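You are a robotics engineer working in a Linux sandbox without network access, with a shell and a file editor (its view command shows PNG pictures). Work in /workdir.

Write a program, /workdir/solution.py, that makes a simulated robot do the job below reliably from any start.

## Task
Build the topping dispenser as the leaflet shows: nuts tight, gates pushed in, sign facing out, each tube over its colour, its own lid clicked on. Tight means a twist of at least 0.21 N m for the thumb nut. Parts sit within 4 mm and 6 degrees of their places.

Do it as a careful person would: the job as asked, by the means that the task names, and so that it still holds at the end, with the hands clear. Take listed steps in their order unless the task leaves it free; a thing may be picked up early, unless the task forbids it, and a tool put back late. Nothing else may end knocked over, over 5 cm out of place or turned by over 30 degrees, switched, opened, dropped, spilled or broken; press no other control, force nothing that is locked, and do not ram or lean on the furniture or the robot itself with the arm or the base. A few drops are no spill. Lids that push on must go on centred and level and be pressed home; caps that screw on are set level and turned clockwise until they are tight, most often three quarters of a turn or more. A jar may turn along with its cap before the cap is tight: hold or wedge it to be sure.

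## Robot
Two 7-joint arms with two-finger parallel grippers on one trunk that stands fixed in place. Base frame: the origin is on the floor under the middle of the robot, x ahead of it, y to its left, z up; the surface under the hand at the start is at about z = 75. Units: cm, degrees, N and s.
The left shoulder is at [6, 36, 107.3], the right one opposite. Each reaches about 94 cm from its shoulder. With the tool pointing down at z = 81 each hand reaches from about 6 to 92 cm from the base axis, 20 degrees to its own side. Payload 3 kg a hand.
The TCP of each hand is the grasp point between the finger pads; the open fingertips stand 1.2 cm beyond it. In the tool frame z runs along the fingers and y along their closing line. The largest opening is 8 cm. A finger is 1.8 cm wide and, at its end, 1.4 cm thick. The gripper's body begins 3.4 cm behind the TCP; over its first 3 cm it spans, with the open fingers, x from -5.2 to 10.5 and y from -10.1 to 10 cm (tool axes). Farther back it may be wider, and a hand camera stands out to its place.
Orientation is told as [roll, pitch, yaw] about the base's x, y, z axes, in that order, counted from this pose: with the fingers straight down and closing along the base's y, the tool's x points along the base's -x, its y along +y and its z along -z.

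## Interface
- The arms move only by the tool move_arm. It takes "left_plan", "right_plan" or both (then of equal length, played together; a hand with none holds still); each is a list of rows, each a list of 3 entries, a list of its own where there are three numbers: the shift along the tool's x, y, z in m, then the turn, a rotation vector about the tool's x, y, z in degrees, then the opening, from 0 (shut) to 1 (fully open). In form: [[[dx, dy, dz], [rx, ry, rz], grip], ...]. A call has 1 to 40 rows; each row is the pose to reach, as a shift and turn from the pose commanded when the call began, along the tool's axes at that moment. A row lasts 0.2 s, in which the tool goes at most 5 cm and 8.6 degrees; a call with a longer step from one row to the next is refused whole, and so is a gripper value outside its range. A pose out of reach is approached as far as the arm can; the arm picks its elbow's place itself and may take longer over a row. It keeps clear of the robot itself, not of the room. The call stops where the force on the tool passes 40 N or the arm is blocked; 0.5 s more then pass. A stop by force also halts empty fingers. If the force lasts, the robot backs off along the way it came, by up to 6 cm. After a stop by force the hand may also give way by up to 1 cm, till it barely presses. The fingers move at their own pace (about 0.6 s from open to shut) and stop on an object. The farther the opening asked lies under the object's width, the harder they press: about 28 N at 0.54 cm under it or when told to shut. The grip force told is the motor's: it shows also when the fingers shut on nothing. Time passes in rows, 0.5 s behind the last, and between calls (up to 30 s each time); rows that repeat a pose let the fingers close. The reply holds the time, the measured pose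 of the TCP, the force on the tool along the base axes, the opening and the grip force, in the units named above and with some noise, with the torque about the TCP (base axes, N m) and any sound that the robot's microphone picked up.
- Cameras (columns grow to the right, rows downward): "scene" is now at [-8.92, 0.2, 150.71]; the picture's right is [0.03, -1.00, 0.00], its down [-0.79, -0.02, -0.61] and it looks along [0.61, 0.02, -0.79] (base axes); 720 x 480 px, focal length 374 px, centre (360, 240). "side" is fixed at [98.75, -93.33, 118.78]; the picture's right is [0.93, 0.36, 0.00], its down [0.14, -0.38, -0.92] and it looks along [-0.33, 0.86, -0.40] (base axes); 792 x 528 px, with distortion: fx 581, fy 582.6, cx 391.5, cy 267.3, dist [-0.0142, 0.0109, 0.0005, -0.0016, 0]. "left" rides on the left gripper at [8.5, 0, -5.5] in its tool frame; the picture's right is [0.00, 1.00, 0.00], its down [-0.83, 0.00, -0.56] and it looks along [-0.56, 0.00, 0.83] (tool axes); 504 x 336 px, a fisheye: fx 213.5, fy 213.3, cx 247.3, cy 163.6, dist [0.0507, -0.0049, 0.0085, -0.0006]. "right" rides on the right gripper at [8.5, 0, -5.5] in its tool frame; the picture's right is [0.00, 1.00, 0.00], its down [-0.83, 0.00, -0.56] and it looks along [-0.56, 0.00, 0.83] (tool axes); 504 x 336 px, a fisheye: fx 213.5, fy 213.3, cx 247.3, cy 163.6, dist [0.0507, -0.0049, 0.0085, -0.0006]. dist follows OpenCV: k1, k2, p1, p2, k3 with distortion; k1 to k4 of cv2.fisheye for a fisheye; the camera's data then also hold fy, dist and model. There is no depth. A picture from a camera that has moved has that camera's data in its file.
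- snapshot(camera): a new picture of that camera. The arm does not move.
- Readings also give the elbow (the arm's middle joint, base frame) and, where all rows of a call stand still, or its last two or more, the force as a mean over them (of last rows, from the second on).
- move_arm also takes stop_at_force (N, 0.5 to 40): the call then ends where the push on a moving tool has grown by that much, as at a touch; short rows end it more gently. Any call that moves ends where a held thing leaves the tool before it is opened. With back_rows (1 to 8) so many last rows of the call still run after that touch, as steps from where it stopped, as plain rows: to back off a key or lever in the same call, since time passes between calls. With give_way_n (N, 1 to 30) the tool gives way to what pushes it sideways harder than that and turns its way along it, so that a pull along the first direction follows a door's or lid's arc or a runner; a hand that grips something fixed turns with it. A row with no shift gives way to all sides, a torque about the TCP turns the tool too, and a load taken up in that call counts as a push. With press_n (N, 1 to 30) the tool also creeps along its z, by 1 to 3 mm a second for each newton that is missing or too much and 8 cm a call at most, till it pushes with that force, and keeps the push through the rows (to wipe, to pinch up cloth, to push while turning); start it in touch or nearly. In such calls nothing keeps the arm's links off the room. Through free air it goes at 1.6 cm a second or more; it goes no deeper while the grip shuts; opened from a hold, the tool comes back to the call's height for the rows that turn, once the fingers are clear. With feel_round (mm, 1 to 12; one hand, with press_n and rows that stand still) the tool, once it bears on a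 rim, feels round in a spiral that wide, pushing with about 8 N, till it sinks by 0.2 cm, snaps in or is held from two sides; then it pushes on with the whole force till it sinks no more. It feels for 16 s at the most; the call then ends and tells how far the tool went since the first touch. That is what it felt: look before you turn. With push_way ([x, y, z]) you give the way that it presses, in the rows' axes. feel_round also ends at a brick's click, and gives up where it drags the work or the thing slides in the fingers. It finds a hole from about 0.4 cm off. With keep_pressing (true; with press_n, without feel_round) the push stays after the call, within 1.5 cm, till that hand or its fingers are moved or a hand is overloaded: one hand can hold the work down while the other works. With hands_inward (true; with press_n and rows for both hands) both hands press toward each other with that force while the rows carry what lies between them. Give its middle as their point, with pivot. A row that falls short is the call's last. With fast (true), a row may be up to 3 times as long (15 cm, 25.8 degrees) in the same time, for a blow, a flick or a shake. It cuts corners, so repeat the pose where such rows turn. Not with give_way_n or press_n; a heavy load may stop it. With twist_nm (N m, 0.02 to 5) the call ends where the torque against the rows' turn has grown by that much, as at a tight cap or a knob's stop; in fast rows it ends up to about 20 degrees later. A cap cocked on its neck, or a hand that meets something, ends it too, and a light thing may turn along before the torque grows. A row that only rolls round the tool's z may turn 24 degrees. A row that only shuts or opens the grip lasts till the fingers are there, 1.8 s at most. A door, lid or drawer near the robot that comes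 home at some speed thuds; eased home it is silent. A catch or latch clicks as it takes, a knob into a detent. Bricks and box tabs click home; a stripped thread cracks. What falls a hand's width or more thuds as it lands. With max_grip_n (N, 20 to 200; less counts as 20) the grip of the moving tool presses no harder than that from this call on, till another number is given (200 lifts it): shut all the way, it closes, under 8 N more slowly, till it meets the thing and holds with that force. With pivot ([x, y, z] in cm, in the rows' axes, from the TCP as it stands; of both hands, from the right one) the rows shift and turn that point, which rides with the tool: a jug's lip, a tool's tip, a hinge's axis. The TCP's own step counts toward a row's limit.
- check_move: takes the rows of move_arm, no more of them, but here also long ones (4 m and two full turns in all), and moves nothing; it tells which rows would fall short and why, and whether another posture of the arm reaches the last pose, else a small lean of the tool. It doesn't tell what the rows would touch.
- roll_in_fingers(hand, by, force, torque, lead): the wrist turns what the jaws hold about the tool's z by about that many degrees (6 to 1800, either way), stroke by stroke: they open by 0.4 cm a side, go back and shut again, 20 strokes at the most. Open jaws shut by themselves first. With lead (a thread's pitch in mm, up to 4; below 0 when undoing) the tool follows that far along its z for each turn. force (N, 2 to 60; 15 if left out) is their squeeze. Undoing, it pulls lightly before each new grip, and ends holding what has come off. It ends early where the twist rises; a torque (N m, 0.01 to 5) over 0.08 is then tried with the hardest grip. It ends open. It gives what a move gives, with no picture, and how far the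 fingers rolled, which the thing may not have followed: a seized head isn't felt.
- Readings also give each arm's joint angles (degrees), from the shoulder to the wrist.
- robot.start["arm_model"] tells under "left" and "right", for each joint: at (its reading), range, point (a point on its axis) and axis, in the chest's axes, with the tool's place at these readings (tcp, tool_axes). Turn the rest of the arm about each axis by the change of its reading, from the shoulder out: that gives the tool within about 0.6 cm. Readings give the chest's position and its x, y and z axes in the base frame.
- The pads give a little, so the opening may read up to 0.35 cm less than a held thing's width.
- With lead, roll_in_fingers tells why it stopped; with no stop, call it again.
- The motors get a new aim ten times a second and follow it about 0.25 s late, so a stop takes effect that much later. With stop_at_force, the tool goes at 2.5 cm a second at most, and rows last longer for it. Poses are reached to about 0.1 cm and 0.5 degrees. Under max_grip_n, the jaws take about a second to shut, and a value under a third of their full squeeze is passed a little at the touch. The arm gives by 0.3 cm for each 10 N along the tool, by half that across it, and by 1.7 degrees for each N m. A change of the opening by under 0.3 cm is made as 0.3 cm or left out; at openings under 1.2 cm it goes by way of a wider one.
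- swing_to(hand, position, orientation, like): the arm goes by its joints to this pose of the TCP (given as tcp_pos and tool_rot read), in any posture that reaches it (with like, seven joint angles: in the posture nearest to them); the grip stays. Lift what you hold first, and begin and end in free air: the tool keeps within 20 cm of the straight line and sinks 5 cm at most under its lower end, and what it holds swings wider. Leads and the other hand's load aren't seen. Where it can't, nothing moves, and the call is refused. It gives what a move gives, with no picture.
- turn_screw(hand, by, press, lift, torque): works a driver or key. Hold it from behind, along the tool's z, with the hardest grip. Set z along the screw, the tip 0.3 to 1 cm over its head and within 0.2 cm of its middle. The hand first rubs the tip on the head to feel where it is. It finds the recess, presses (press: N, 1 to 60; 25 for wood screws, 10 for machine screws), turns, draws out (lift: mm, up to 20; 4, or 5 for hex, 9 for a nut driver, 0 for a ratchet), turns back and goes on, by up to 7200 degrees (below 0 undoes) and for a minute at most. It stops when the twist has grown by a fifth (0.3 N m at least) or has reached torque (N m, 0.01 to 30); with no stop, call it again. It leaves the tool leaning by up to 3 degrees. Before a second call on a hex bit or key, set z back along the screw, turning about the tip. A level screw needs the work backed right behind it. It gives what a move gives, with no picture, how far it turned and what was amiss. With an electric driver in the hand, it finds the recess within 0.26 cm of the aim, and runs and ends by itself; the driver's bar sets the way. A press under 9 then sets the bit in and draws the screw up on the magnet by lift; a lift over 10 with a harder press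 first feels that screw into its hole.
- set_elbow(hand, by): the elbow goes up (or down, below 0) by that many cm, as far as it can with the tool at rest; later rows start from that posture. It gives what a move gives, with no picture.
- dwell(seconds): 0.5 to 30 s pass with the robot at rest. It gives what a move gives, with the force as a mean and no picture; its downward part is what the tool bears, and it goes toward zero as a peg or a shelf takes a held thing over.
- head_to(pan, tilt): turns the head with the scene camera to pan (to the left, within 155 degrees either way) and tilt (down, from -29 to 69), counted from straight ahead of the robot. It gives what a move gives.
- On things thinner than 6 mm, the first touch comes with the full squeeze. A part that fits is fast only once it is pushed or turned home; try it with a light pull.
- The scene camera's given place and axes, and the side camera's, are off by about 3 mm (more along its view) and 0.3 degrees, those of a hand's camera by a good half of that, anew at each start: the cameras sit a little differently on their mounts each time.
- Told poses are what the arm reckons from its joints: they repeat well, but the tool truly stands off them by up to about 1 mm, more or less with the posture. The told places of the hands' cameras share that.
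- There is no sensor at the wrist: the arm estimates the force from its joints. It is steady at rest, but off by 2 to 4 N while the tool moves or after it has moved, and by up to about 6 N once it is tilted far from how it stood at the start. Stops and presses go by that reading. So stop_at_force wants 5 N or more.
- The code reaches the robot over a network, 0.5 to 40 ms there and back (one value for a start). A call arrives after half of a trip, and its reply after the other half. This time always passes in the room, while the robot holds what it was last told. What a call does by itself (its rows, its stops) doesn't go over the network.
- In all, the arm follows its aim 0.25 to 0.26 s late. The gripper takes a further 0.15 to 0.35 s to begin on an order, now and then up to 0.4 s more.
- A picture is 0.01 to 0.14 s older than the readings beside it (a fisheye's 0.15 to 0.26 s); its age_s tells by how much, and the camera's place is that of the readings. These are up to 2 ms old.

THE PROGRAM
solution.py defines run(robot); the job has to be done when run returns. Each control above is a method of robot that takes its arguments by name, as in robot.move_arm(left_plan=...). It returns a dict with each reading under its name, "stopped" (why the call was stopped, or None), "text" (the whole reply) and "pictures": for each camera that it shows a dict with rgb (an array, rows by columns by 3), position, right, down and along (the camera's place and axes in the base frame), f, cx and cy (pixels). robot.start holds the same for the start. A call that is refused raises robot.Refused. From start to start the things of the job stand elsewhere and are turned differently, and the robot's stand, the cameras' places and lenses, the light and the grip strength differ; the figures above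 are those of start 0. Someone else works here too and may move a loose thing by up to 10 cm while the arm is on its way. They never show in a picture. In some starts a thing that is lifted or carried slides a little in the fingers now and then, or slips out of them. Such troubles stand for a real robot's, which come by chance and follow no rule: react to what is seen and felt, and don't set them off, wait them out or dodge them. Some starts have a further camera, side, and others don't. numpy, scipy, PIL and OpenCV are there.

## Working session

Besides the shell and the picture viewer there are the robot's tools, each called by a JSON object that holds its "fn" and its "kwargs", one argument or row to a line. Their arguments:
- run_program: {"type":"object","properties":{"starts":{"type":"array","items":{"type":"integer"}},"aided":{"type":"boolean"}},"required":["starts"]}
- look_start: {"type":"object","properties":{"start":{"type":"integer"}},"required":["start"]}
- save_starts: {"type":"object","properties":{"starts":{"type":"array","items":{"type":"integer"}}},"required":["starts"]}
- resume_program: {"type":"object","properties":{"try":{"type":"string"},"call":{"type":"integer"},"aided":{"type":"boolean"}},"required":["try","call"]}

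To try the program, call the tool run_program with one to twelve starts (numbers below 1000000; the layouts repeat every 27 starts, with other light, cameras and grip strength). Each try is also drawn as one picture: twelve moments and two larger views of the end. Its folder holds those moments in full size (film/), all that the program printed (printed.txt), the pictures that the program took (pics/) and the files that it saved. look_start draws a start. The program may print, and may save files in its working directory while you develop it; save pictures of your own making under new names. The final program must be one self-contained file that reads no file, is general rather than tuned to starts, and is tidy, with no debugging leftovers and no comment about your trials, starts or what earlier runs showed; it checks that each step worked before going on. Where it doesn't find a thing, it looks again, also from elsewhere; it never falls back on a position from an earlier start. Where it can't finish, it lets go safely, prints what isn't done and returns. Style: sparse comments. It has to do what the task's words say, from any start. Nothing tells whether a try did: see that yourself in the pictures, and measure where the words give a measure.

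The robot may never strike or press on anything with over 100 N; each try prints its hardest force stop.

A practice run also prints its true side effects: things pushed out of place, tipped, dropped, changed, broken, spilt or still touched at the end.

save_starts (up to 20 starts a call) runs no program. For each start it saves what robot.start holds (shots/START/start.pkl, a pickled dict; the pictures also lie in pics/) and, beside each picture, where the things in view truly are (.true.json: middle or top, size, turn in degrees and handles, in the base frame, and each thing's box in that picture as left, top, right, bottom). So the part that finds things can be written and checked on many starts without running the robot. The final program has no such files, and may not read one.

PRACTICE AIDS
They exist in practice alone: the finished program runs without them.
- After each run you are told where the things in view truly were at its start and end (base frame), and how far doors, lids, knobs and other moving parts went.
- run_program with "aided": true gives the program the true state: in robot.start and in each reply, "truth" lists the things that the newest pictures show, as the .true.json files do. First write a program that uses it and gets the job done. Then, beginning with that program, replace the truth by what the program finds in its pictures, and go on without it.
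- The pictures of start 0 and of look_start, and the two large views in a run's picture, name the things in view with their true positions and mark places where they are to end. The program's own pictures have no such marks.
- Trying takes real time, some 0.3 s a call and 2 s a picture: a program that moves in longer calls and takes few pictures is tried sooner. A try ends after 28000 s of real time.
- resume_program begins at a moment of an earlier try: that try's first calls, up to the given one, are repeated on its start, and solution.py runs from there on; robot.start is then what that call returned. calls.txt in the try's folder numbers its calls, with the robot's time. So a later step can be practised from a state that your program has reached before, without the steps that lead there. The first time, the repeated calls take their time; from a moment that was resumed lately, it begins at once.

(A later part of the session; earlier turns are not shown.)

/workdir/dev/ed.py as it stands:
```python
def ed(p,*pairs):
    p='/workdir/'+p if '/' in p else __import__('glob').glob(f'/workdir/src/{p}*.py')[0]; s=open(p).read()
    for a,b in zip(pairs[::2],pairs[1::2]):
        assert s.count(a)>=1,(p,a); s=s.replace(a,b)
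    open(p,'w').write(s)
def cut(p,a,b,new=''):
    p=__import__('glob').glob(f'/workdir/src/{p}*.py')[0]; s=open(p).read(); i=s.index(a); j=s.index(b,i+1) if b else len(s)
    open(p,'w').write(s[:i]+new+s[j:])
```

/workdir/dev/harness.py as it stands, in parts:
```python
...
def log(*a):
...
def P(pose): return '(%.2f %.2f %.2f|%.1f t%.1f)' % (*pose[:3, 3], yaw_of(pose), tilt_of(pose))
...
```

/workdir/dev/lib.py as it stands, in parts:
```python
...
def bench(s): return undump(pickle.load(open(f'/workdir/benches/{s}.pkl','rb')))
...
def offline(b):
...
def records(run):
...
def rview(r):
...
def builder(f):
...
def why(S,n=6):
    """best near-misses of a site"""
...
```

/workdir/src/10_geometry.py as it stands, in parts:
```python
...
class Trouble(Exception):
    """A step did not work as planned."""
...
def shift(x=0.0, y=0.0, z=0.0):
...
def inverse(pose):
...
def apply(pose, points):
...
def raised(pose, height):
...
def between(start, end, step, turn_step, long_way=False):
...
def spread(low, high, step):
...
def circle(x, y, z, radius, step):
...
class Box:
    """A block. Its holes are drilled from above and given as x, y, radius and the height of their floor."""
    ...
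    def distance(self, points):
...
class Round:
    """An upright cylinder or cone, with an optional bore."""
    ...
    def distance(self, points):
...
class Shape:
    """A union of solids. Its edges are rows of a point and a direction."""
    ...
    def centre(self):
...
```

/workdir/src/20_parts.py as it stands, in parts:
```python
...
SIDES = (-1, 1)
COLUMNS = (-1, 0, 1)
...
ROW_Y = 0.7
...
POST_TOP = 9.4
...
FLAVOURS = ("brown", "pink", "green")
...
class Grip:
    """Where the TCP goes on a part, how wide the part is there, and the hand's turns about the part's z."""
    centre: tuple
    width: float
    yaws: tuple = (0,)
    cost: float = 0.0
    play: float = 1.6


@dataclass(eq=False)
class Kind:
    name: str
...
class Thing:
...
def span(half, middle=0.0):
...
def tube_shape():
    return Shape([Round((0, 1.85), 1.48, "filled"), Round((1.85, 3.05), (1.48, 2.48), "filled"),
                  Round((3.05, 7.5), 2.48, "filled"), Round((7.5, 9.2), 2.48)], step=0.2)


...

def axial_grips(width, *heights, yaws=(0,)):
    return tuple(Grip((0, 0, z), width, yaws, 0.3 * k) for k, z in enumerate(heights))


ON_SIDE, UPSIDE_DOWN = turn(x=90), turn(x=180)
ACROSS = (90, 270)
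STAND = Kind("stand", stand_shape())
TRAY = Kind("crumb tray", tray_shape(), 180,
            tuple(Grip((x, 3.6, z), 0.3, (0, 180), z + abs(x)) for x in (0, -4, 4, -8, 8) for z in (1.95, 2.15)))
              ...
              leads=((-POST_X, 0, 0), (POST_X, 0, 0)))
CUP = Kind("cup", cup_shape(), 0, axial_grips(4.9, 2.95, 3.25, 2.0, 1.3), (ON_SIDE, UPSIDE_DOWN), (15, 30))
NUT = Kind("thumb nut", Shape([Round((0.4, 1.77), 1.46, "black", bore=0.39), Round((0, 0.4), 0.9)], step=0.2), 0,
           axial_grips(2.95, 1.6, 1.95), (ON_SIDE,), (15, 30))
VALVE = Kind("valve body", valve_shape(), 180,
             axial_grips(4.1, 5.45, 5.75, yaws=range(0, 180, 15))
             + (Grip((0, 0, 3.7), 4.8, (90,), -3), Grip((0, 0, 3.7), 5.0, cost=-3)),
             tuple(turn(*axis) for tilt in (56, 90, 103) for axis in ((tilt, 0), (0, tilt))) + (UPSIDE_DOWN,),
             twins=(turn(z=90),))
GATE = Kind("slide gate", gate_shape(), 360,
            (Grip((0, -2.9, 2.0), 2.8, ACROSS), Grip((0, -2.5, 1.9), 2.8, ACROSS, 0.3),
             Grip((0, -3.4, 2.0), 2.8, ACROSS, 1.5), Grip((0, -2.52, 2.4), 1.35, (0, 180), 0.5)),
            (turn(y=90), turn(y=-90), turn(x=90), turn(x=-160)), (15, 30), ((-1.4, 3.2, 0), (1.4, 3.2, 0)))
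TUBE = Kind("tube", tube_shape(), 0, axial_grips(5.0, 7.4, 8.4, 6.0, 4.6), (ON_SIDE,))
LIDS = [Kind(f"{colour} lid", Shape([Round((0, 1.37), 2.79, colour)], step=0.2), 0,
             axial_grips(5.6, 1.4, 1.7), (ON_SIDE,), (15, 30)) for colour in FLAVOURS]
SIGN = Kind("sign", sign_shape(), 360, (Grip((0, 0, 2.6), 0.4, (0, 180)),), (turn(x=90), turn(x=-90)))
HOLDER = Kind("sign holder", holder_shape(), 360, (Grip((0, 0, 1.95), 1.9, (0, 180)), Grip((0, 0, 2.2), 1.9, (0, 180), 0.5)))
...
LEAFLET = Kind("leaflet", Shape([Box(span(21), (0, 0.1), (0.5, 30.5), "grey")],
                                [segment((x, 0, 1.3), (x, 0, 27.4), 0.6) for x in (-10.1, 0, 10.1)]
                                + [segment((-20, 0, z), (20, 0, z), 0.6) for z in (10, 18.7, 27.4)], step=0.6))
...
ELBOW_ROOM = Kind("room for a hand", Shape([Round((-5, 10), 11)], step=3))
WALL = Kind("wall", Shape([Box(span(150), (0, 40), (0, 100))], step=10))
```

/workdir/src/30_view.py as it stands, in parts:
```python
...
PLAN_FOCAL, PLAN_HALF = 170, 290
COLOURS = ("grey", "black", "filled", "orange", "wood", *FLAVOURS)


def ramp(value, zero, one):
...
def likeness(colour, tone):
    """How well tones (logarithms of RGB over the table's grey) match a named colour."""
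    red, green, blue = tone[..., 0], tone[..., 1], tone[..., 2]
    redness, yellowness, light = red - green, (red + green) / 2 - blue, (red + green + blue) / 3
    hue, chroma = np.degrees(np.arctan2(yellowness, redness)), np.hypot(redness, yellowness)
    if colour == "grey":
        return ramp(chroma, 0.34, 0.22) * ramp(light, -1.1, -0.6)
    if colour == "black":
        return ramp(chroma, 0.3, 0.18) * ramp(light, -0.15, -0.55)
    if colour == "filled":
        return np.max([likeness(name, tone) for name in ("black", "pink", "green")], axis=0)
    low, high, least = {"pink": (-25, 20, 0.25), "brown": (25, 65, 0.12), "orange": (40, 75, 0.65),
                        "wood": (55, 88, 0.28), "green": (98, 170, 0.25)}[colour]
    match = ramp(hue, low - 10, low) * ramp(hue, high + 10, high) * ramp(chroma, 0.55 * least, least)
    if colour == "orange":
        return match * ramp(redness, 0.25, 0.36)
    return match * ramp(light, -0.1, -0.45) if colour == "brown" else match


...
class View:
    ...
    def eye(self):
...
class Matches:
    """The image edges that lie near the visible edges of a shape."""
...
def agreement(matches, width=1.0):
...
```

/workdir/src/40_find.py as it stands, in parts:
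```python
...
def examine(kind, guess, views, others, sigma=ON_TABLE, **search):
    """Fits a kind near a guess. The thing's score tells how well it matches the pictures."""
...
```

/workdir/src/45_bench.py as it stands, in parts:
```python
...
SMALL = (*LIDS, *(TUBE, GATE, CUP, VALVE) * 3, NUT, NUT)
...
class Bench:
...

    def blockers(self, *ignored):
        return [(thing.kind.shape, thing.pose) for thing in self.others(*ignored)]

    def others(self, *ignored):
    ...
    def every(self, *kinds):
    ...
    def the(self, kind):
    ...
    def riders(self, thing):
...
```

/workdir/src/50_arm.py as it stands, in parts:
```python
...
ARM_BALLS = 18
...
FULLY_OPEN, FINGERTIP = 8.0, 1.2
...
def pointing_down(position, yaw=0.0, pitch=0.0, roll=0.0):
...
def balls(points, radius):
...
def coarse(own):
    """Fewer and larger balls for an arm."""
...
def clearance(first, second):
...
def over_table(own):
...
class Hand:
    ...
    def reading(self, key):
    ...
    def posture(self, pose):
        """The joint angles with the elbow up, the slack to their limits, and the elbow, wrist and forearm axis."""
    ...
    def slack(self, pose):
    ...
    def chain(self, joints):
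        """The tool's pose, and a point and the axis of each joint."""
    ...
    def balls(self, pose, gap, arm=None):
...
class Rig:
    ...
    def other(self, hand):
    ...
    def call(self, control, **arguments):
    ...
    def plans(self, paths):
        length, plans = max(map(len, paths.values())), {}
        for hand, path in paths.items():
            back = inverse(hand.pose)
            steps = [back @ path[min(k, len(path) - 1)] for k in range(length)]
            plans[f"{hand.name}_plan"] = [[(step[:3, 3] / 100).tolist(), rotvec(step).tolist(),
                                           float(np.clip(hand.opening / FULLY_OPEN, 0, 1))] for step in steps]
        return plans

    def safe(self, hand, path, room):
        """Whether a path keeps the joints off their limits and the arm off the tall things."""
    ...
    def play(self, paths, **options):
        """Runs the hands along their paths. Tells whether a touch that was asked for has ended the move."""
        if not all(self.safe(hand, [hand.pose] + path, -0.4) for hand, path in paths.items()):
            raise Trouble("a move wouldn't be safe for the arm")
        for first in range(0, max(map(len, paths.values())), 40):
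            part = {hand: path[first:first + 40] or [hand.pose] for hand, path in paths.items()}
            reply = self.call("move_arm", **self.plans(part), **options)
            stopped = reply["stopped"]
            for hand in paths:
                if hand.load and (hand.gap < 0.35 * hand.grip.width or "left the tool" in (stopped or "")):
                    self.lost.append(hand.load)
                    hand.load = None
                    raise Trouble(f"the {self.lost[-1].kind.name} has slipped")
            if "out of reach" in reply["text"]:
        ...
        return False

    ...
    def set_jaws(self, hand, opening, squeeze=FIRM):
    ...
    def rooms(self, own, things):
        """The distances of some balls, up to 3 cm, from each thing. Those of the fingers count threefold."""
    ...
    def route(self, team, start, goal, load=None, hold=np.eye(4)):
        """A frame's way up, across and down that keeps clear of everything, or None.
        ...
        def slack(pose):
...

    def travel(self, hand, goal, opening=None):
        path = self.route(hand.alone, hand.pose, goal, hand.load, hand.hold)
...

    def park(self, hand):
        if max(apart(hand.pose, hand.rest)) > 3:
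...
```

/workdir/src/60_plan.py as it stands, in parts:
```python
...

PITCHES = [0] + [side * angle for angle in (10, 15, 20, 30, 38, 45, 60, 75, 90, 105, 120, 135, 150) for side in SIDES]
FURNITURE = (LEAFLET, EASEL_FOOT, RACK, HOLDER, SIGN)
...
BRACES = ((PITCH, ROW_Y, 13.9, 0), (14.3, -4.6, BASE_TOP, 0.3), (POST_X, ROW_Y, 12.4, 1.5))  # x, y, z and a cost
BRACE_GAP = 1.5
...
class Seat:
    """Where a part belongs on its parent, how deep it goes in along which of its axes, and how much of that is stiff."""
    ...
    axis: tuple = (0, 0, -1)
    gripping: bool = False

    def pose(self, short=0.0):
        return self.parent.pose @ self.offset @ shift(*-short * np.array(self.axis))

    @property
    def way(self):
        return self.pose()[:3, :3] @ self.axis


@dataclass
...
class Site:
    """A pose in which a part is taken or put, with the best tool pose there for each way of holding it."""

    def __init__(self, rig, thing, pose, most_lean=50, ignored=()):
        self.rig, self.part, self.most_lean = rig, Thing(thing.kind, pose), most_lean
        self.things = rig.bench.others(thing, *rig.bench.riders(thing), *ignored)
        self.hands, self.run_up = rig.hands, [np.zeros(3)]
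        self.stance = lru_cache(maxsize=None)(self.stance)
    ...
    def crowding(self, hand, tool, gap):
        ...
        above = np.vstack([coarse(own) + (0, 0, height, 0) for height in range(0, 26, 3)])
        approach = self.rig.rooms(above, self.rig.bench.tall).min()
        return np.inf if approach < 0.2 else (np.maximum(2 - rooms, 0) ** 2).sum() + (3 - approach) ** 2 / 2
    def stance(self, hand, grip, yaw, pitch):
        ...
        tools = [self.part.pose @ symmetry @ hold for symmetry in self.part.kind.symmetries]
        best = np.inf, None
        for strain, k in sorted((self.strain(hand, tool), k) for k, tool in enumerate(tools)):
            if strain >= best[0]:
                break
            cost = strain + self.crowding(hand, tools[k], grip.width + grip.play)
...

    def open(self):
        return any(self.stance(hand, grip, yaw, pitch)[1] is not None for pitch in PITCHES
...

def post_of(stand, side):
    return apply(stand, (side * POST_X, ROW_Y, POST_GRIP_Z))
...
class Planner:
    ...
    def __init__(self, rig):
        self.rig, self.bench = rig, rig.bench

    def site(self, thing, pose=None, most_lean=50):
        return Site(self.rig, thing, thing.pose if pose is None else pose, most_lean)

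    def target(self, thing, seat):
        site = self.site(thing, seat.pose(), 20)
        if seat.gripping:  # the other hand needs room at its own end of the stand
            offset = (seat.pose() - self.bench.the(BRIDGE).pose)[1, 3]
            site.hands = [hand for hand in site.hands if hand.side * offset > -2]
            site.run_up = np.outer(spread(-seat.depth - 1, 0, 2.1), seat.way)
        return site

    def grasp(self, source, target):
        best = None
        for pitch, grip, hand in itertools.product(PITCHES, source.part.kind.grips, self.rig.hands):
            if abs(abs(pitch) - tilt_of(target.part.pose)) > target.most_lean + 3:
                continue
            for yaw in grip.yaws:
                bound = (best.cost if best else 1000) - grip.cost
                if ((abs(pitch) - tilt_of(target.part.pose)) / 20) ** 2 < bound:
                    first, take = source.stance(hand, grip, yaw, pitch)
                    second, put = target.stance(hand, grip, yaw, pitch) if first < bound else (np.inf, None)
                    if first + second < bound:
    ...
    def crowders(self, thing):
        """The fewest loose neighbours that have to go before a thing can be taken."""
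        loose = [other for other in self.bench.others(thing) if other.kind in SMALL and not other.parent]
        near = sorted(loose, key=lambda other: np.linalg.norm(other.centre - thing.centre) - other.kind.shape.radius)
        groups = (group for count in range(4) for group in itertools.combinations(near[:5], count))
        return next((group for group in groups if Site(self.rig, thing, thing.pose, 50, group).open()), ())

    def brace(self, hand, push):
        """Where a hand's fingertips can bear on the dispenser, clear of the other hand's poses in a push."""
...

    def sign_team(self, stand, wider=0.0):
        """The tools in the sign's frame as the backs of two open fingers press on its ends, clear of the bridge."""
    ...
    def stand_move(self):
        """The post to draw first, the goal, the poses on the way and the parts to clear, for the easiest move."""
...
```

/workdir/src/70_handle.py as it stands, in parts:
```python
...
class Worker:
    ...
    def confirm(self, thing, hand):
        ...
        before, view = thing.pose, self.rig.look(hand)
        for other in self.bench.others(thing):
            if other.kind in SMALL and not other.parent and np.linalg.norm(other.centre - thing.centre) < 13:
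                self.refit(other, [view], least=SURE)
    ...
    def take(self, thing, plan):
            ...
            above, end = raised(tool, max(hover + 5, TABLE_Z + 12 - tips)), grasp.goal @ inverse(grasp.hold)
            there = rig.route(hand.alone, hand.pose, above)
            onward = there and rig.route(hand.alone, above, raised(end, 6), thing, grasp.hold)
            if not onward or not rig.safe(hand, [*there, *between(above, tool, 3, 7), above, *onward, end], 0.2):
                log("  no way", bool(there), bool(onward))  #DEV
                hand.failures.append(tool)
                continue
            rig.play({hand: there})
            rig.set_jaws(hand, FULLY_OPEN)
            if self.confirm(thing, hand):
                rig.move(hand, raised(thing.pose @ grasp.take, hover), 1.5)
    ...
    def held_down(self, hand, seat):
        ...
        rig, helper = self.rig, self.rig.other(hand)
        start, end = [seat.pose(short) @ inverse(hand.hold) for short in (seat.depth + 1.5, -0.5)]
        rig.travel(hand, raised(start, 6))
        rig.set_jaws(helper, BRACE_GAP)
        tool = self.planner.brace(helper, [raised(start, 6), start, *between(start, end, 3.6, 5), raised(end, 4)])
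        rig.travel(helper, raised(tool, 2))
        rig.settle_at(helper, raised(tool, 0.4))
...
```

```bash
cd /workdir && cat dev/d1.py; cat > /tmp/e.py <<'E'
exec(open('/workdir/dev/ed.py').read())
ed('20','''    return Shape([Round((0, 1.85), 1.48, "filled"), Round((1.85, 3.05), (1.48, 2.48), "filled"),
                  Round((3.05, 7.5), 2.48, "filled"), Round((7.5, 9.2), 2.48)], step=0.2)''','''    return Shape([Round((0, 1.85), 1.48, "filled"), Round((1.85, 3.05), (1.48, 2.45), "filled"),
                  Round((3.05, 7.5), 2.45, "filled"), Round((7.5, 8.9), 2.45), Round((8.9, 9.1), 2.45, "grey")],
                 [circle(0, 0, 3.05, 2.45, 0.2)], step=0.2)''')
ed('30','''        return np.max([likeness(name, tone) for name in ("black", "pink", "green")], axis=0)''','''        return np.max([share * likeness(name, tone) for name, share in FILLINGS.items()], axis=0)''',
'''COLOURS = ("grey", "black", "filled", "orange", "wood", *FLAVOURS)
''','''COLOURS = ("grey", "black", "filled", "orange", "wood", *FLAVOURS)
FILLINGS = {"black": 1, "pink": 1, "green": 1, "wood": 0.5}  # a tube's wall mirrors what it stands on
''')
E
python /tmp/e.py; cat > /tmp/a.py <<'E'
exec(open('/workdir/dev/lib.py').read())
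R=records('034_start31')
for cs,near in (((535,537,717,719),(63.4,-66.3)),((513,515,747,751,753,755),(78.3,-39.5)),((737,740,742,744),(53.9,2.9))):
    vs=[rview(R[c])[0] for c in cs]; b=rview(R[cs[-1]])[1]
    t=min(b.every(TUBE),key=lambda t:np.linalg.norm(t.centre[:2]-near)); print(P(t.pose))
    print('  ',*['%.2f(%.2f %.2f)'%(e.score,*e.pose[:2,3]) for e in [examine(TUBE,t.pose,v,b.others(t),reach=15,starts=100) for v in [vs]+[[v] for v in vs]]])
    p=examine(TUBE,t.pose,vs,b.others(t),reach=15,starts=100).pose
    print('   shoulder',*['%.1f:%.2f'%(z,agreement([Matches(v,Shape([Round((z,9.1),2.45,drawn=False),Round((5,6),.1)],[circle(0,0,z,2.45,.2)],step=.2),p,4,b.blockers(t)) for v in vs])) for z in (2.2,2.5,2.8,3.05,3.3,3.6)])
E
python /tmp/a.py
```

```text
exec(open('dev/lib.py').read())
for s in map(int,sys.argv[1:]):
    t0=time.time(); vs=sviews(s); T=truth(s); b=Bench(vs)
    def d(t):
        c=t.centre; hit=[u for u in T if NAMES[u['name']] is t.kind and np.hypot(*(c[:2]-u['centre'][:2]))<1.2]
        if hit: E.append(c[:2]-hit[0]['centre'][:2])
        return '' if t.score>.42 and (hit or t.kind not in NAMES.values()) else f"{t.kind.name[:4]}{100*t.score:.0f}"+('*' if hit else f"({c[0]:.0f},{c[1]:.0f})")+('T%d'%tilt_of(t.pose) if tilt_of(t.pose)>1 else '')+' '
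    F=b.search(LARGE+SMALL,vs,b.things); E=[]; b.things+=F
    pk=[(min(T,key=lambda u:np.hypot(*(t.centre[:2]-u['centre'][:2])))['name'][:3],round(float(pinkness(t,vs,b.things)),2)) for t in b.every(TUBE)]
    print(s,'wall%.0f'%b.wall.pose[1,3],len(F),''.join(map(d,F)),np.abs(E).max(0),[v for k,v in sorted(pk)],'sign',[round(float(colourfulness(p@IN_HOLDER,vs,b.blockers())),1) for p in sorted((b.the(HOLDER).pose@turn(z=y) for y in(0,180)),key=lambda p:abs(wrapped(yaw_of(p)-[u for u in T if 'sign' in u['name']][0]['yaw'])))],flush=True)
    for t,f in zip(sorted(b.every(TUBE),key=lambda t:pinkness(t,vs,b.things)),('green','brown','pink')): t.flavour=f
    pickle.dump([(t.kind.name,t.pose,t.score,t.flavour) for t in [b.table,b.wall]+b.things],open(f'benches/{s}.pkl','wb'))
(63.32 -66.21 75.00|0.0 t0.0)
   0.58(63.31 -66.25) 0.49(63.40 -66.37) 0.50(63.42 -66.10) 0.57(63.36 -66.34) 0.60(63.31 -66.24)
   shoulder 2.2:0.28 2.5:0.38 2.8:0.54 3.0:0.60 3.3:0.60 3.6:0.48
(78.25 -39.50 75.65|0.0 t0.0)
   0.54(78.21 -39.46) 0.54(78.25 -39.50) 0.57(78.18 -39.52) 0.53(78.31 -39.41) 0.57(78.25 -39.39) 0.53(78.21 -39.37) 0.56(78.22 -39.40)
   shoulder 2.2:0.54 2.5:0.63 2.8:0.70 3.0:0.69 3.3:0.61 3.6:0.56
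(53.84 2.92 87.44|120.7 t0.0)
   0.56(53.93 2.97) 0.61(53.93 2.98) 0.57(53.90 2.94) 0.51(53.89 2.90) 0.51(53.91 2.95)
   shoulder 2.2:0.47 2.5:0.48 2.8:0.62 3.0:0.71 3.3:0.57 3.6:0.50
```

```bash
cd /workdir && for f in $(grep -l "left the tool\|has slipped" runs/*/log.txt); do echo $f; grep -B12 "left the tool" $f | grep " take \|left the tool\|gripped" | cut -c1-230; done; echo; for f in runs/0{1[2-9],2,3}*/log.txt; do echo -n "$(dirname $f | cut -d/ -f2):$(grep -c gripped $f)/$(grep -c SLID $f)/$(grep -c 'found again' $f) "; done
```

```text
runs/023_start10/log.txt
[269 680s]  take valve body (57.75 57.28 75.00|176.5 t0.0) left Grip(centre=(0, 0, 5.45), width=4.1, yaws=range(0, 180, 15), cost=0.0, play=1.6) lean 10 1.61
[280 693s]   gripped 4.03 37.2 [-1.2  0.1 -2.9] [-0.02  0.    0.03 -0.14  0.01 -0.12]
[282 696s]     move_arm {} left [57.72, 57.23, 90.18] F [-2.4, 0.2, -2.3] T [-0.18, -0.15, 0.03] gap 0.00 left joints allow a turn about the tool's z of: [160.0, -220.0] | stopped in row 3 (left hand): the held thing left the tool
runs/024_start10/log.txt
[292 64s]  take slide gate (82.81 15.40 75.00|86.8 t0.0) left Grip(centre=(0, -2.9, 2.0), width=2.7, yaws=(90, 270), cost=0.0, play=1.6) lean 15 3.86
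[301 75s]   gripped 2.80 36.9 [-1.3 -1.4  0.5] [ 0.   -0.   -0.05  0.31  0.28 -0.04]
[303 78s]     move_arm {} left [81.31, 10.22, 89.06] F [-1.0, 0.7, 0.3] T [-0.18, -0.09, 0.18] gap 0.00 left joints allow a turn about the tool's z of: [250.0, -120.0] | hardest press of base, trunk or arm so far: 41 N | stops so 
runs/025_start10/log.txt
[302 1153s]  take valve body (57.78 57.22 75.00|176.6 t0.0) left Grip(centre=(0, 0, 5.45), width=4.1, yaws=range(0, 180, 15), cost=0.0, play=1.6) lean 10 1.54
[313 1166s]   gripped 4.06 18.2 [-1.6  1.3  0.6] [ 0.01 -0.02 -0.01 -0.48  0.23  0.29]
[315 1170s]     move_arm {} left [59.24, 46.41, 86.57] F [-2.5, 0.8, -1.1] T [-0.2, -0.09, -0.07] gap 3.56 left joints allow a turn about the tool's z of: [210.0, -190.0] | stopped in row 5 (left hand): the held thing left the too
runs/025_start3/log.txt
[296 1075s]  take valve body (58.07 31.24 75.65|179.0 t0.0) left Grip(centre=(0, 0, 5.45), width=4.1, yaws=range(0, 180, 15), cost=0.0, play=1.6) lean 0 0.57
[306 1088s]   gripped 4.06 16.0 [-1.3  1.8  0.4] [ 0.   -0.06  0.02 -0.09  0.2   0.07]
[308 1092s]     move_arm {} left [58.24, 28.42, 89.46] F [-0.1, 2.3, -0.7] T [0.02, -0.15, 0.08] gap 2.88 left joints allow a turn about the tool's z of: [240.0, -130.0] | stopped in row 5 (left hand): the held thing left the tool
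runs/034_start35/log.txt
[105 193s]  take cup (33.73 -13.52 75.00|0.0 t0.0) left Grip(centre=(0, 0, 3.25), width=4.9, yaws=(0,), cost=0.3, play=1.6) lean 20 6.58
[119 212s]   gripped 4.82 18.1 [-0.7 -1.1  1.3] [-0.04  0.01  0.02  0.32 -0.36  0.33]
[121 215s]     move_arm {} left [33.89, -13.4, 87.39] F [-1.0, -1.6, 0.9] T [0.22, 0.0, 0.03] gap 1.15 left joints allow a turn about the tool's z of: [60.0, -330.0] | stopped in row 3 (left hand): the held thing left the tool; th
[165 301s]  take bridge (49.75 7.68 75.00|86.6 t0.0) left Grip(centre=(0, 0, 2.6), width=5.54, yaws=(90, 270), cost=2.6, play=0.66) lean 10 3.58
[179 315s]   gripped 5.66 25.2 [-1.3 -2.3  0. ] [ 0.02  0.04  0.02  0.01  0.1  -0.39]
[181 319s]     move_arm {} left [62.46, 6.89, 96.85] F [-3.0, -1.2, -0.8] T [0.2, -0.21, 0.04] gap 4.65 left joints allow a turn about the tool's z of: [270.0, -100.0] | stopped in row 9 (left hand): the held thing left the tool; 

012_start17:0/0/0 013_start10:1/0/0 014_start10:0/0/0 014_start20:0/0/0 015_start10:1/0/0 015_start20:2/0/1 016_start10:2/0/0 016_start16:3/0/0 017_start16:0/0/0 018_start10:0/0/0 019_start10:2/0/0 020_start10:0/0/0 021_start10:1/0/0 022_start10:5/0/0 023_start10:5/1/0 024_start10:4/0/1 025_start10:12/5/1 025_start20:9/1/1 025_start3:8/0/1 026_start20:4/1/0 027_start20:1/0/0 028_start20:1/2/0 029_start20:1/2/0 030_start20:11/2/1 031_start20:1/0/0 032_start20:5/1/0 033_start20:0/0/0 034_start31:22/2/3 034_start35:6/2/3 
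```

```bash
cd /workdir && for r in 023_start10 024_start10 025_start10 025_start3; do echo $r; grep -A400 "has slipped" runs/$r/log.txt | grep "found again\| take \|TROUBLE\|STEP\|seated" | head -6 | cut -c1-200; done
```

```text
023_start10
024_start10
[303 78s] TROUBLE the slide gate has slipped
[332 126s]   found again slide gate [('(97.12 20.68 76.75|107.7 t160.0)', np.float64(0.31688104463826133)), ('(96.83 22.19 76.39|-66.8 t90.0)', np.float64(0.4972703582085436))]
[332 127s]  take slide gate (37.80 46.46 75.00|-148.7 t0.0) left Grip(centre=(0, -2.52, 2.4), width=1.35, yaws=(0, 180), cost=0.5, play=1.6) lean 20 2.95
[349 155s]  take slide gate (36.09 49.92 75.00|180.0 t0.0) left Grip(centre=(0, -3.4, 2.0), width=2.7, yaws=(90, 270), cost=1.5, play=1.6) lean 10 3.96
[369 198s]   seated [-0.2   0.05 -0.46  0.25 -1.52  0.84] 0.45
025_start10
[315 1170s] TROUBLE the valve body has slipped
[316 1171s] TROUBLE the valve body has slipped
[340 1211s]   found again valve body [('(57.99 54.21 75.00|-178.4 t0.0)', np.float64(0.68))]
[340 1212s]  take valve body (57.99 54.21 75.00|-178.4 t0.0) left Grip(centre=(0, 0, 5.45), width=4.1, yaws=range(0, 180, 15), cost=0.0, play=1.6) lean 0 0.63
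[363 1257s]   seated [ 0.1  -0.01 -0.06 -0.06 -0.78 -0.35] 0.65
[363 1257s] STEP 14 slide gate
025_start3
[308 1092s] TROUBLE the valve body has slipped
[308 1094s] TROUBLE there is no place to put the valve body down
[308 1097s] TROUBLE there is no place to put the valve body down
```

```bash
cd /workdir && cp -r src /tmp/src_ctx8 && cat > /tmp/e.py <<'E'
exec(open('/workdir/dev/ed.py').read())
cut('50','    def travel(','    def park(','''    def stops(self, hand, start, goal, load=None, hold=np.eye(4)):
        """The poses at which a hand halts on its way to a goal, to bring its elbow up again, or None."""
        for stops in ([goal], [raised(goal, 11), goal], [raised(start, 11), raised(goal, 11), goal], [hand.rest, goal]):
            if all(hand.slack(stop) > 0 for stop in stops[:-1]) and all(
                    self.route(hand.alone, *leg, load, hold) for leg in zip([start] + stops, stops)):
                return stops
        return None

    def raise_elbow(self, hand, tolerance=3):
        upright = hand.posture(hand.pose)[2]
        if (np.linalg.norm(hand.chain(hand.reading("joint angles"))[1][3] - upright[0]) > tolerance
                and self.rooms(hand.balls(hand.pose, 0)[-ARM_BALLS:], [self.bench.wall, *self.bench.things]).min() > 0.5):
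            self.call("set_elbow", hand=hand.name, by=15)
            log("   elbow", hand.chain(hand.reading("joint angles"))[1][3] - upright[0], hand.reading("joint angles"))  #DEV

    def travel(self, hand, goal, opening=None):
        self.raise_elbow(hand)
        for stop in self.stops(hand, hand.pose, goal, hand.load, hand.hold) or [goal]:
            path = self.route(hand.alone, hand.pose, stop, hand.load, hand.hold)
            if path is None:
                raise Trouble(f"the {hand.name} hand has no free way")
            self.play({hand: path + [stop]})
            self.raise_elbow(hand)
        if opening not in (None, hand.opening):
            self.set_jaws(hand, opening)

''')
ed('70','''            there = rig.route(hand.alone, hand.pose, above)
            onward = there and rig.route(hand.alone, above, raised(end, 6), thing, grasp.hold)
            if not onward or not rig.safe(hand, [*there, *between(above, tool, 3, 7), above, *onward, end], 0.2):
                log("  no way", bool(there), bool(onward))  #DEV
                hand.failures.append(tool)
                continue
            rig.play({hand: there})
            rig.set_jaws(hand, FULLY_OPEN)
''','''            if not (rig.stops(hand, hand.pose, above) and rig.stops(hand, above, raised(end, 6), thing, grasp.hold)):
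                log("  no way", bool(rig.stops(hand, hand.pose, above)))  #DEV
                hand.failures.append(tool)
                continue
            rig.travel(hand, above, FULLY_OPEN)
''')
ed('50','''        if not all(self.safe(hand, [hand.pose] + path, -0.4) for hand, path in paths.items()):
            raise Trouble("a move wouldn't be safe for the arm")
''','''        for hand, path in paths.items():
            if not self.safe(hand, [hand.pose] + path, 0.2):
                self.raise_elbow(hand, 0.5)
                if not self.safe(hand, [hand.pose] + path, -0.4):
                    hand.failures.append(path[-1])
                    raise Trouble("a move wouldn't be safe for the arm")
''')
# grips
ed('20','''    play: float = 1.6

''','''    play: float = 1.6
    pitches: tuple = (-180, 180)
    rough: bool = False  # good only for moving the part on the table

''','''    return tuple(Grip((0, 0, z), width, yaws, 0.3 * k) for k, z in enumerate(heights))
''','''    return tuple(Grip((0, 0, z), width, yaws, 0.3 * k) for k, z in enumerate(heights))


def round_grips(width, *heights):
    """Grips on the axis, and one short of it for a part that is hard to reach."""
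    return axial_grips(width, *heights) + (Grip((width / 3, 0, heights[0]), width - 0.1, (0,), 5, 1.6, (10, 60), True),)
''','axial_grips(4.9, 2.95','round_grips(4.9, 2.95','axial_grips(5.0, 7.4','round_grips(5.0, 7.4','''             axial_grips(5.6, 1.4, 1.7), (ON''','''             round_grips(5.6, 1.4, 1.7), (ON''',
'''Grip((0, -2.52, 2.4), 1.35, (0, 180), 0.5)),
''','''Grip((0, -2.52, 2.4), 1.35, (0, 180), 0.5),
             Grip((0, -2.52, 2.3), 3.0, (64, 116, 244, 296), 5, rough=True)),
''')
ed('60','38, 45, 60,','38, 45, 52, 60,',
'''        best = np.inf, None
        for strain, k in sorted(''','''        best = np.inf, None
        if not grip.pitches[0] <= pitch <= grip.pitches[1] or (grip.rough and self.exact):
            return best
        for strain, k in sorted(''',
'''        self.hands, self.run_up = rig.hands, [np.zeros(3)]''','''        self.hands, self.run_up, self.exact = rig.hands, [np.zeros(3)], False''')
cut('60','    def open(self):','def post_of','''    def open_to(self, hand):
        return any(self.stance(hand, grip, yaw, pitch)[1] is not None
                   for pitch in PITCHES for grip in self.part.kind.grips for yaw in grip.yaws)

    def open(self):
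        return any(map(self.open_to, self.hands))


''')
cut('60','    def target(','    def grasp(','''    def target(self, thing, seat):
        site = self.site(thing, seat.pose(), 20)
        site.exact = True
        if seat.gripping:
            seat.hands = site.hands = seat.hands or self.pushers(thing, seat)
            site.run_up = np.outer(spread(-seat.depth - 1, 0, 2.1), seat.way)
        return site

    def pushers(self, thing, seat):
        """The hands that can push a part into its seat while the other one holds the stand."""
        grip, hands = thing.kind.grips[0], []
        for hand in self.rig.hands:
            tool = max((seat.pose() @ pointing_down(grip.centre, yaw) for yaw in grip.yaws), key=hand.slack)
            if any(True for _ in self.braces(self.rig.other(hand), seat, inverse(tool) @ seat.pose(), 1.3)):
                hands.append(hand)
        return hands or self.rig.hands

''')
ed('60','''    gripping: bool = False
''','''    gripping: bool = False
    hands: list = None
''')
cut('60','    def brace(','    def sign_team','''    def braces(self, hand, seat, hold, least_room):
        """Poses in which a hand's fingertips bear on the dispenser, clear of the other hand as it fills a seat."""
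        rig, stand = self.rig, self.bench.the(STAND).pose
        start, end = [seat.pose(short) @ inverse(hold) for short in (seat.depth + 1.5, -0.5)]
        push = [raised(start, 6), start, *between(start, end, 3.6, 5), raised(end, 4)]
        pusher = np.vstack([coarse(rig.other(hand).balls(tool, 5)) for tool in push])
        middle, options = apply(inverse(stand), end[:3, 3])[0], []
        for (x, y, z, cost), side, yaw, pitch in itertools.product(BRACES, SIDES, range(0, 360, 30), range(-60, 61, 15)):
            tool = stand @ pointing_down((side * x, y, z), yaw, pitch) @ shift(0.9 * np.sign(pitch), 0, -FINGERTIP)
            if min(hand.slack(tool), hand.slack(raised(tool, 8))) > 1 and abs(side * x - middle) > 3:
                own = np.vstack([coarse(hand.balls(raised(tool, height), BRACE_GAP)) for height in (0, 3)])
                if (room := min(clearance(own, pusher), 4)) > least_room:
                    lever = 3 * (abs(side * x - middle) > 16)
                    options.append((cost + lever + 6 / room + (pitch / 45) ** 2 + 1 / hand.slack(tool), tool))
        for _, tool in sorted(options, key=lambda option: option[0]):
            own = hand.balls(raised(tool, 0.4), BRACE_GAP)
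            if min(over_table(own), *rig.rooms(own, [self.bench.wall, *self.bench.things])) > 0.9:
                yield tool

''')
ed('70','''        start, end = [seat.pose(short) @ inverse(hand.hold) for short in (seat.depth + 1.5, -0.5)]
        rig.travel(hand, raised(start, 6))
        rig.set_jaws(helper, BRACE_GAP)
        tool = self.planner.brace(helper, [raised(start, 6), start, *between(start, end, 3.6, 5), raised(end, 4)])
''','''        rig.travel(hand, raised(seat.pose(seat.depth + 1.5) @ inverse(hand.hold), 6))
        rig.set_jaws(helper, BRACE_GAP)
        tool = next((tool for tool in self.planner.braces(helper, seat, hand.hold, 0.7)
                     if rig.route(helper.alone, helper.pose, raised(tool, 2))), None)
        if tool is None:
            hand.failures.append(seat.pose() @ inverse(hand.hold))
            raise Trouble("the other hand can't hold the stand")
        log("  brace", helper.name, P(inverse(self.bench.the(STAND).pose) @ tool), tool[:3, 2])  #DEV
''')
E
python /tmp/e.py; cat > /tmp/a.py <<'E'
exec(open('/workdir/dev/lib.py').read())
for n,K,i in (('2_14',GATE,0),('20_14',GATE,0),('25_14',GATE,0),('7_24',LIDS[2],0)):
    B=builder('dry/'+n); pl=B.planner; t=[t for t in B.bench.every(K) if not t.parent][i]; print('==',n)
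    why(pl.site(t),3); print(pl.site(t).open())
    if K is GATE or 1:
        for k in COLUMNS:
            t0=time.time(); print(k,[h.name for h in pl.pushers(B.bench.the(GATE),Seat(B.fitted[VALVE,k],shift(0,-.65,2.72),5.03,axis=(0,1,0),gripping=True))],'%.1f'%(time.time()-t0),end=' ')
print(pointing_down((0,0,0),0,30)[:3,2])
E
python /tmp/a.py
```

```text
== 2_14
slide gate (86.13 50.36 75.00|-167.9 t0.0) 7 open
   left (0, -2.52, 2.3) y244 p-15 lean15 yaw-104 
   left (0, -2.52, 2.3) y244 p-20 lean20 yaw-104 
   left (0, -2.52, 2.3) y244 p-30 lean30 yaw-104 
True
-1 ['right'] 2.6 0 ['left', 'right'] 2.9 1 ['left'] 2.5 == 20_14
slide gate (66.19 60.77 75.00|-80.9 t0.0) 6 open
   left (0, -2.52, 2.4) y0 p30 lean30 yaw99 
   left (0, -2.52, 2.4) y0 p38 lean38 yaw99 
   left (0, -2.52, 2.4) y0 p45 lean45 yaw99 
True
-1 ['right'] 2.5 0 ['left', 'right'] 3.2 1 ['left'] 2.6 == 25_14
slide gate (59.09 51.70 75.00|149.2 t0.0) 0 open
   left (0, -2.52, 2.3) y116 p45 lean45 yaw85 slack-0.1 app_wall-0.1
   left (0, -2.52, 2.3) y296 p-15 lean15 yaw-95 app_wall-0.4
   left (0, -2.52, 2.3) y116 p52 lean52 yaw85 slack-0.7
False
-1 ['right'] 3.0 0 ['left'] 3.6 1 ['left'] 2.9 == 7_24
green lid (87.51 -1.43 75.00|-0.0 t0.0) 0 open
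   left (1.8666666666666665, 0, 1.4) y0 p52 lean52 yaw-60 slack-0.3 table-0.5
   left (1.8666666666666665, 0, 1.4) y0 p45 lean45 yaw-60 slack-0.7 table-0.2
   left (1.8666666666666665, 0, 1.4) y0 p38 lean38 yaw-30 table-0.2 pink lid-1.1
False
-1 ['left', 'right'] 3.7 0 ['left'] 3.8 1 ['left'] 3.3 [-0.5   0.   -0.87]
```

```bash
cd /workdir && cat > /tmp/e.py <<'E'
exec(open('/workdir/dev/ed.py').read())
ed('20','(width / 3, 0, heights[0])','(width / 3, 0, heights[1])','''def axial_grips(''','''def outline_shape(top):
    return Shape([Box(span(15.7), span(2.8, ROW_Y), (POST_TOP, 12.4)), Box(span(10.4), span(2.8, ROW_Y), (12.4, top))],
                 step=2)


def axial_grips(''','''WALL = Kind(''','''HALF_BUILT, BUILT = Kind("half a dispenser", outline_shape(13.9)), Kind("dispenser", outline_shape(22.4))
WALL = Kind(''')
ed('60','''        self.things = rig.bench.others(thing, *rig.bench.riders(thing), *ignored)''','''        self.things = [rig.bench.wall, *rig.bench.others(thing, *rig.bench.riders(thing), *ignored), *foreseen]''',
'''most_lean=50, ignored=()):''','''most_lean=50, ignored=(), foreseen=()):''',
'''self.rig.rooms(above, self.rig.bench.tall).min()''','''self.rig.rooms(above, self.rig.bench.every(LEAFLET)).min()''',
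'''        self.rig, self.bench = rig, rig.bench

    def site(self, thing, pose=None, most_lean=50):
        return Site(self.rig, thing, thing.pose if pose is None else pose, most_lean)
''','''        self.rig, self.bench = rig, rig.bench
        self.dispenser = Thing(BUILT, self.bench.the(STAND).pose)

    def site(self, thing, pose=None, most_lean=50, **company):
        return Site(self.rig, thing, thing.pose if pose is None else pose, most_lean, **company)

    def shut_in(self, thing, stand):
        """Whether no hand will get at a thing when its turn comes, with the stand in this pose."""
        grown = Thing(HALF_BUILT if thing.kind in (NUT, VALVE, GATE) else BUILT, stand)
        return not self.site(thing, None, 20 if thing.kind is HOLDER else 50, ignored=self.bench.loose, foreseen=[grown]).open()
''',
'''        loose = [other for other in self.bench.others(thing) if other.kind in SMALL and not other.parent]
        near = sorted(loose, key=lambda other: np.linalg.norm(other.centre - thing.centre) - other.kind.shape.radius)
''','''        near = sorted((other for other in self.bench.loose if other is not thing),
                      key=lambda other: np.linalg.norm(other.centre - thing.centre) - other.kind.shape.radius)
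''','Site(self.rig, thing, thing.pose, 50, group).open()','self.site(thing, ignored=group).open()')
ed('45','''    def blockers(''','''    @property
    def loose(self):
        return [thing for thing in self.every(*SMALL) if not thing.parent]

    def blockers(''')
ed('70','''        for other in self.bench.others(thing):
            if other.kind in SMALL and not other.parent and np.linalg.norm(other.centre - thing.centre) < 13:''','''        for other in self.bench.loose:
            if other is not thing and np.linalg.norm(other.centre - thing.centre) < 13:''')
E
python /tmp/e.py; cat > /tmp/a.py <<'E'
exec(open('/workdir/dev/lib.py').read())
for n,K,i in (('25_14',GATE,0),('9_26',HOLDER,0),('23_26',HOLDER,0)):
    B=builder('dry/'+n); pl=B.planner; t=[t for t in B.bench.every(K) if not t.parent][i]; print('==',n,P(B.bench.the(STAND).pose))
    why(pl.site(t,None,50 if K is GATE else 20),3); print(pl.site(t).open())
for L in (4,7,9,13,17,23):
    b=bench(L); rig,pl=offline(b); t0=time.time(); side,goal,poses,bl=pl.stand_move(); t1=time.time()
    b.the(STAND).pose=goal
    print(L,P(goal),'%.0f'%(t1-t0),[(t.kind.name,t in bl,pl.site(t,ignored=b.loose).open()) for t in b.loose+b.every(HOLDER) if pl.shut_in(t,goal)],'%.1f'%(time.time()-t1))
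E
python /tmp/a.py
```

```text
== 25_14 (60.00 -0.00 75.00|100.0 t0.0)
slide gate (59.09 51.70 75.00|149.2 t0.0) 0 open
   left (0, -2.52, 2.3) y116 p52 lean52 yaw85 slack-0.7
   left (0, -2.52, 2.3) y116 p45 lean45 yaw85 slack-0.1 wall-0.5 app_wall-0.1
   left (0, -2.52, 2.3) y296 p-15 lean15 yaw-95 wall-0.6 app_wall-0.4
False
== 9_26 (49.50 8.00 75.00|120.0 t0.0)
sign holder (65.50 6.85 75.00|-88.9 t0.0) 0 open
   left (0, 0, 2.2) y0 p-20 lean20 yaw91 brown lid-1.5
   left (0, 0, 2.2) y180 p20 lean20 yaw-89 brown lid-1.5
   left (0, 0, 1.95) y0 p-20 lean20 yaw91 self-0.2 brown lid-1.6
True
== 23_26 (55.50 2.00 75.00|120.0 t0.0)
sign holder (67.76 6.94 75.00|-96.8 t0.0) 0 open
   left (0, 0, 2.2) y0 p-20 lean20 yaw83 pink lid-1.0
   left (0, 0, 2.2) y180 p20 lean20 yaw-97 pink lid-1.0
   left (0, 0, 1.95) y0 p-20 lean20 yaw83 self-0.2 pink lid-1.2
True
4 (52.50 14.00 75.00|110.0 t0.0) 20 [('sign holder', False, True)] 1.6
7 (51.00 2.00 75.00|120.0 t0.0) 19 [('green lid', False, True), ('sign holder', False, True)] 2.0
9 (49.50 8.00 75.00|120.0 t0.0) 18 [('sign holder', False, True)] 1.4
13 (60.00 4.00 75.00|100.0 t0.0) 13 [('pink lid', True, False), ('thumb nut', False, True), ('thumb nut', True, False)] 10.9
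17 (48.00 -6.00 75.00|120.0 t0.0) 17 [('slide gate', True, False), ('cup', True, True)] 5.4
23 (55.50 2.00 75.00|120.0 t0.0) 19 [('sign holder', False, True)] 1.5
```

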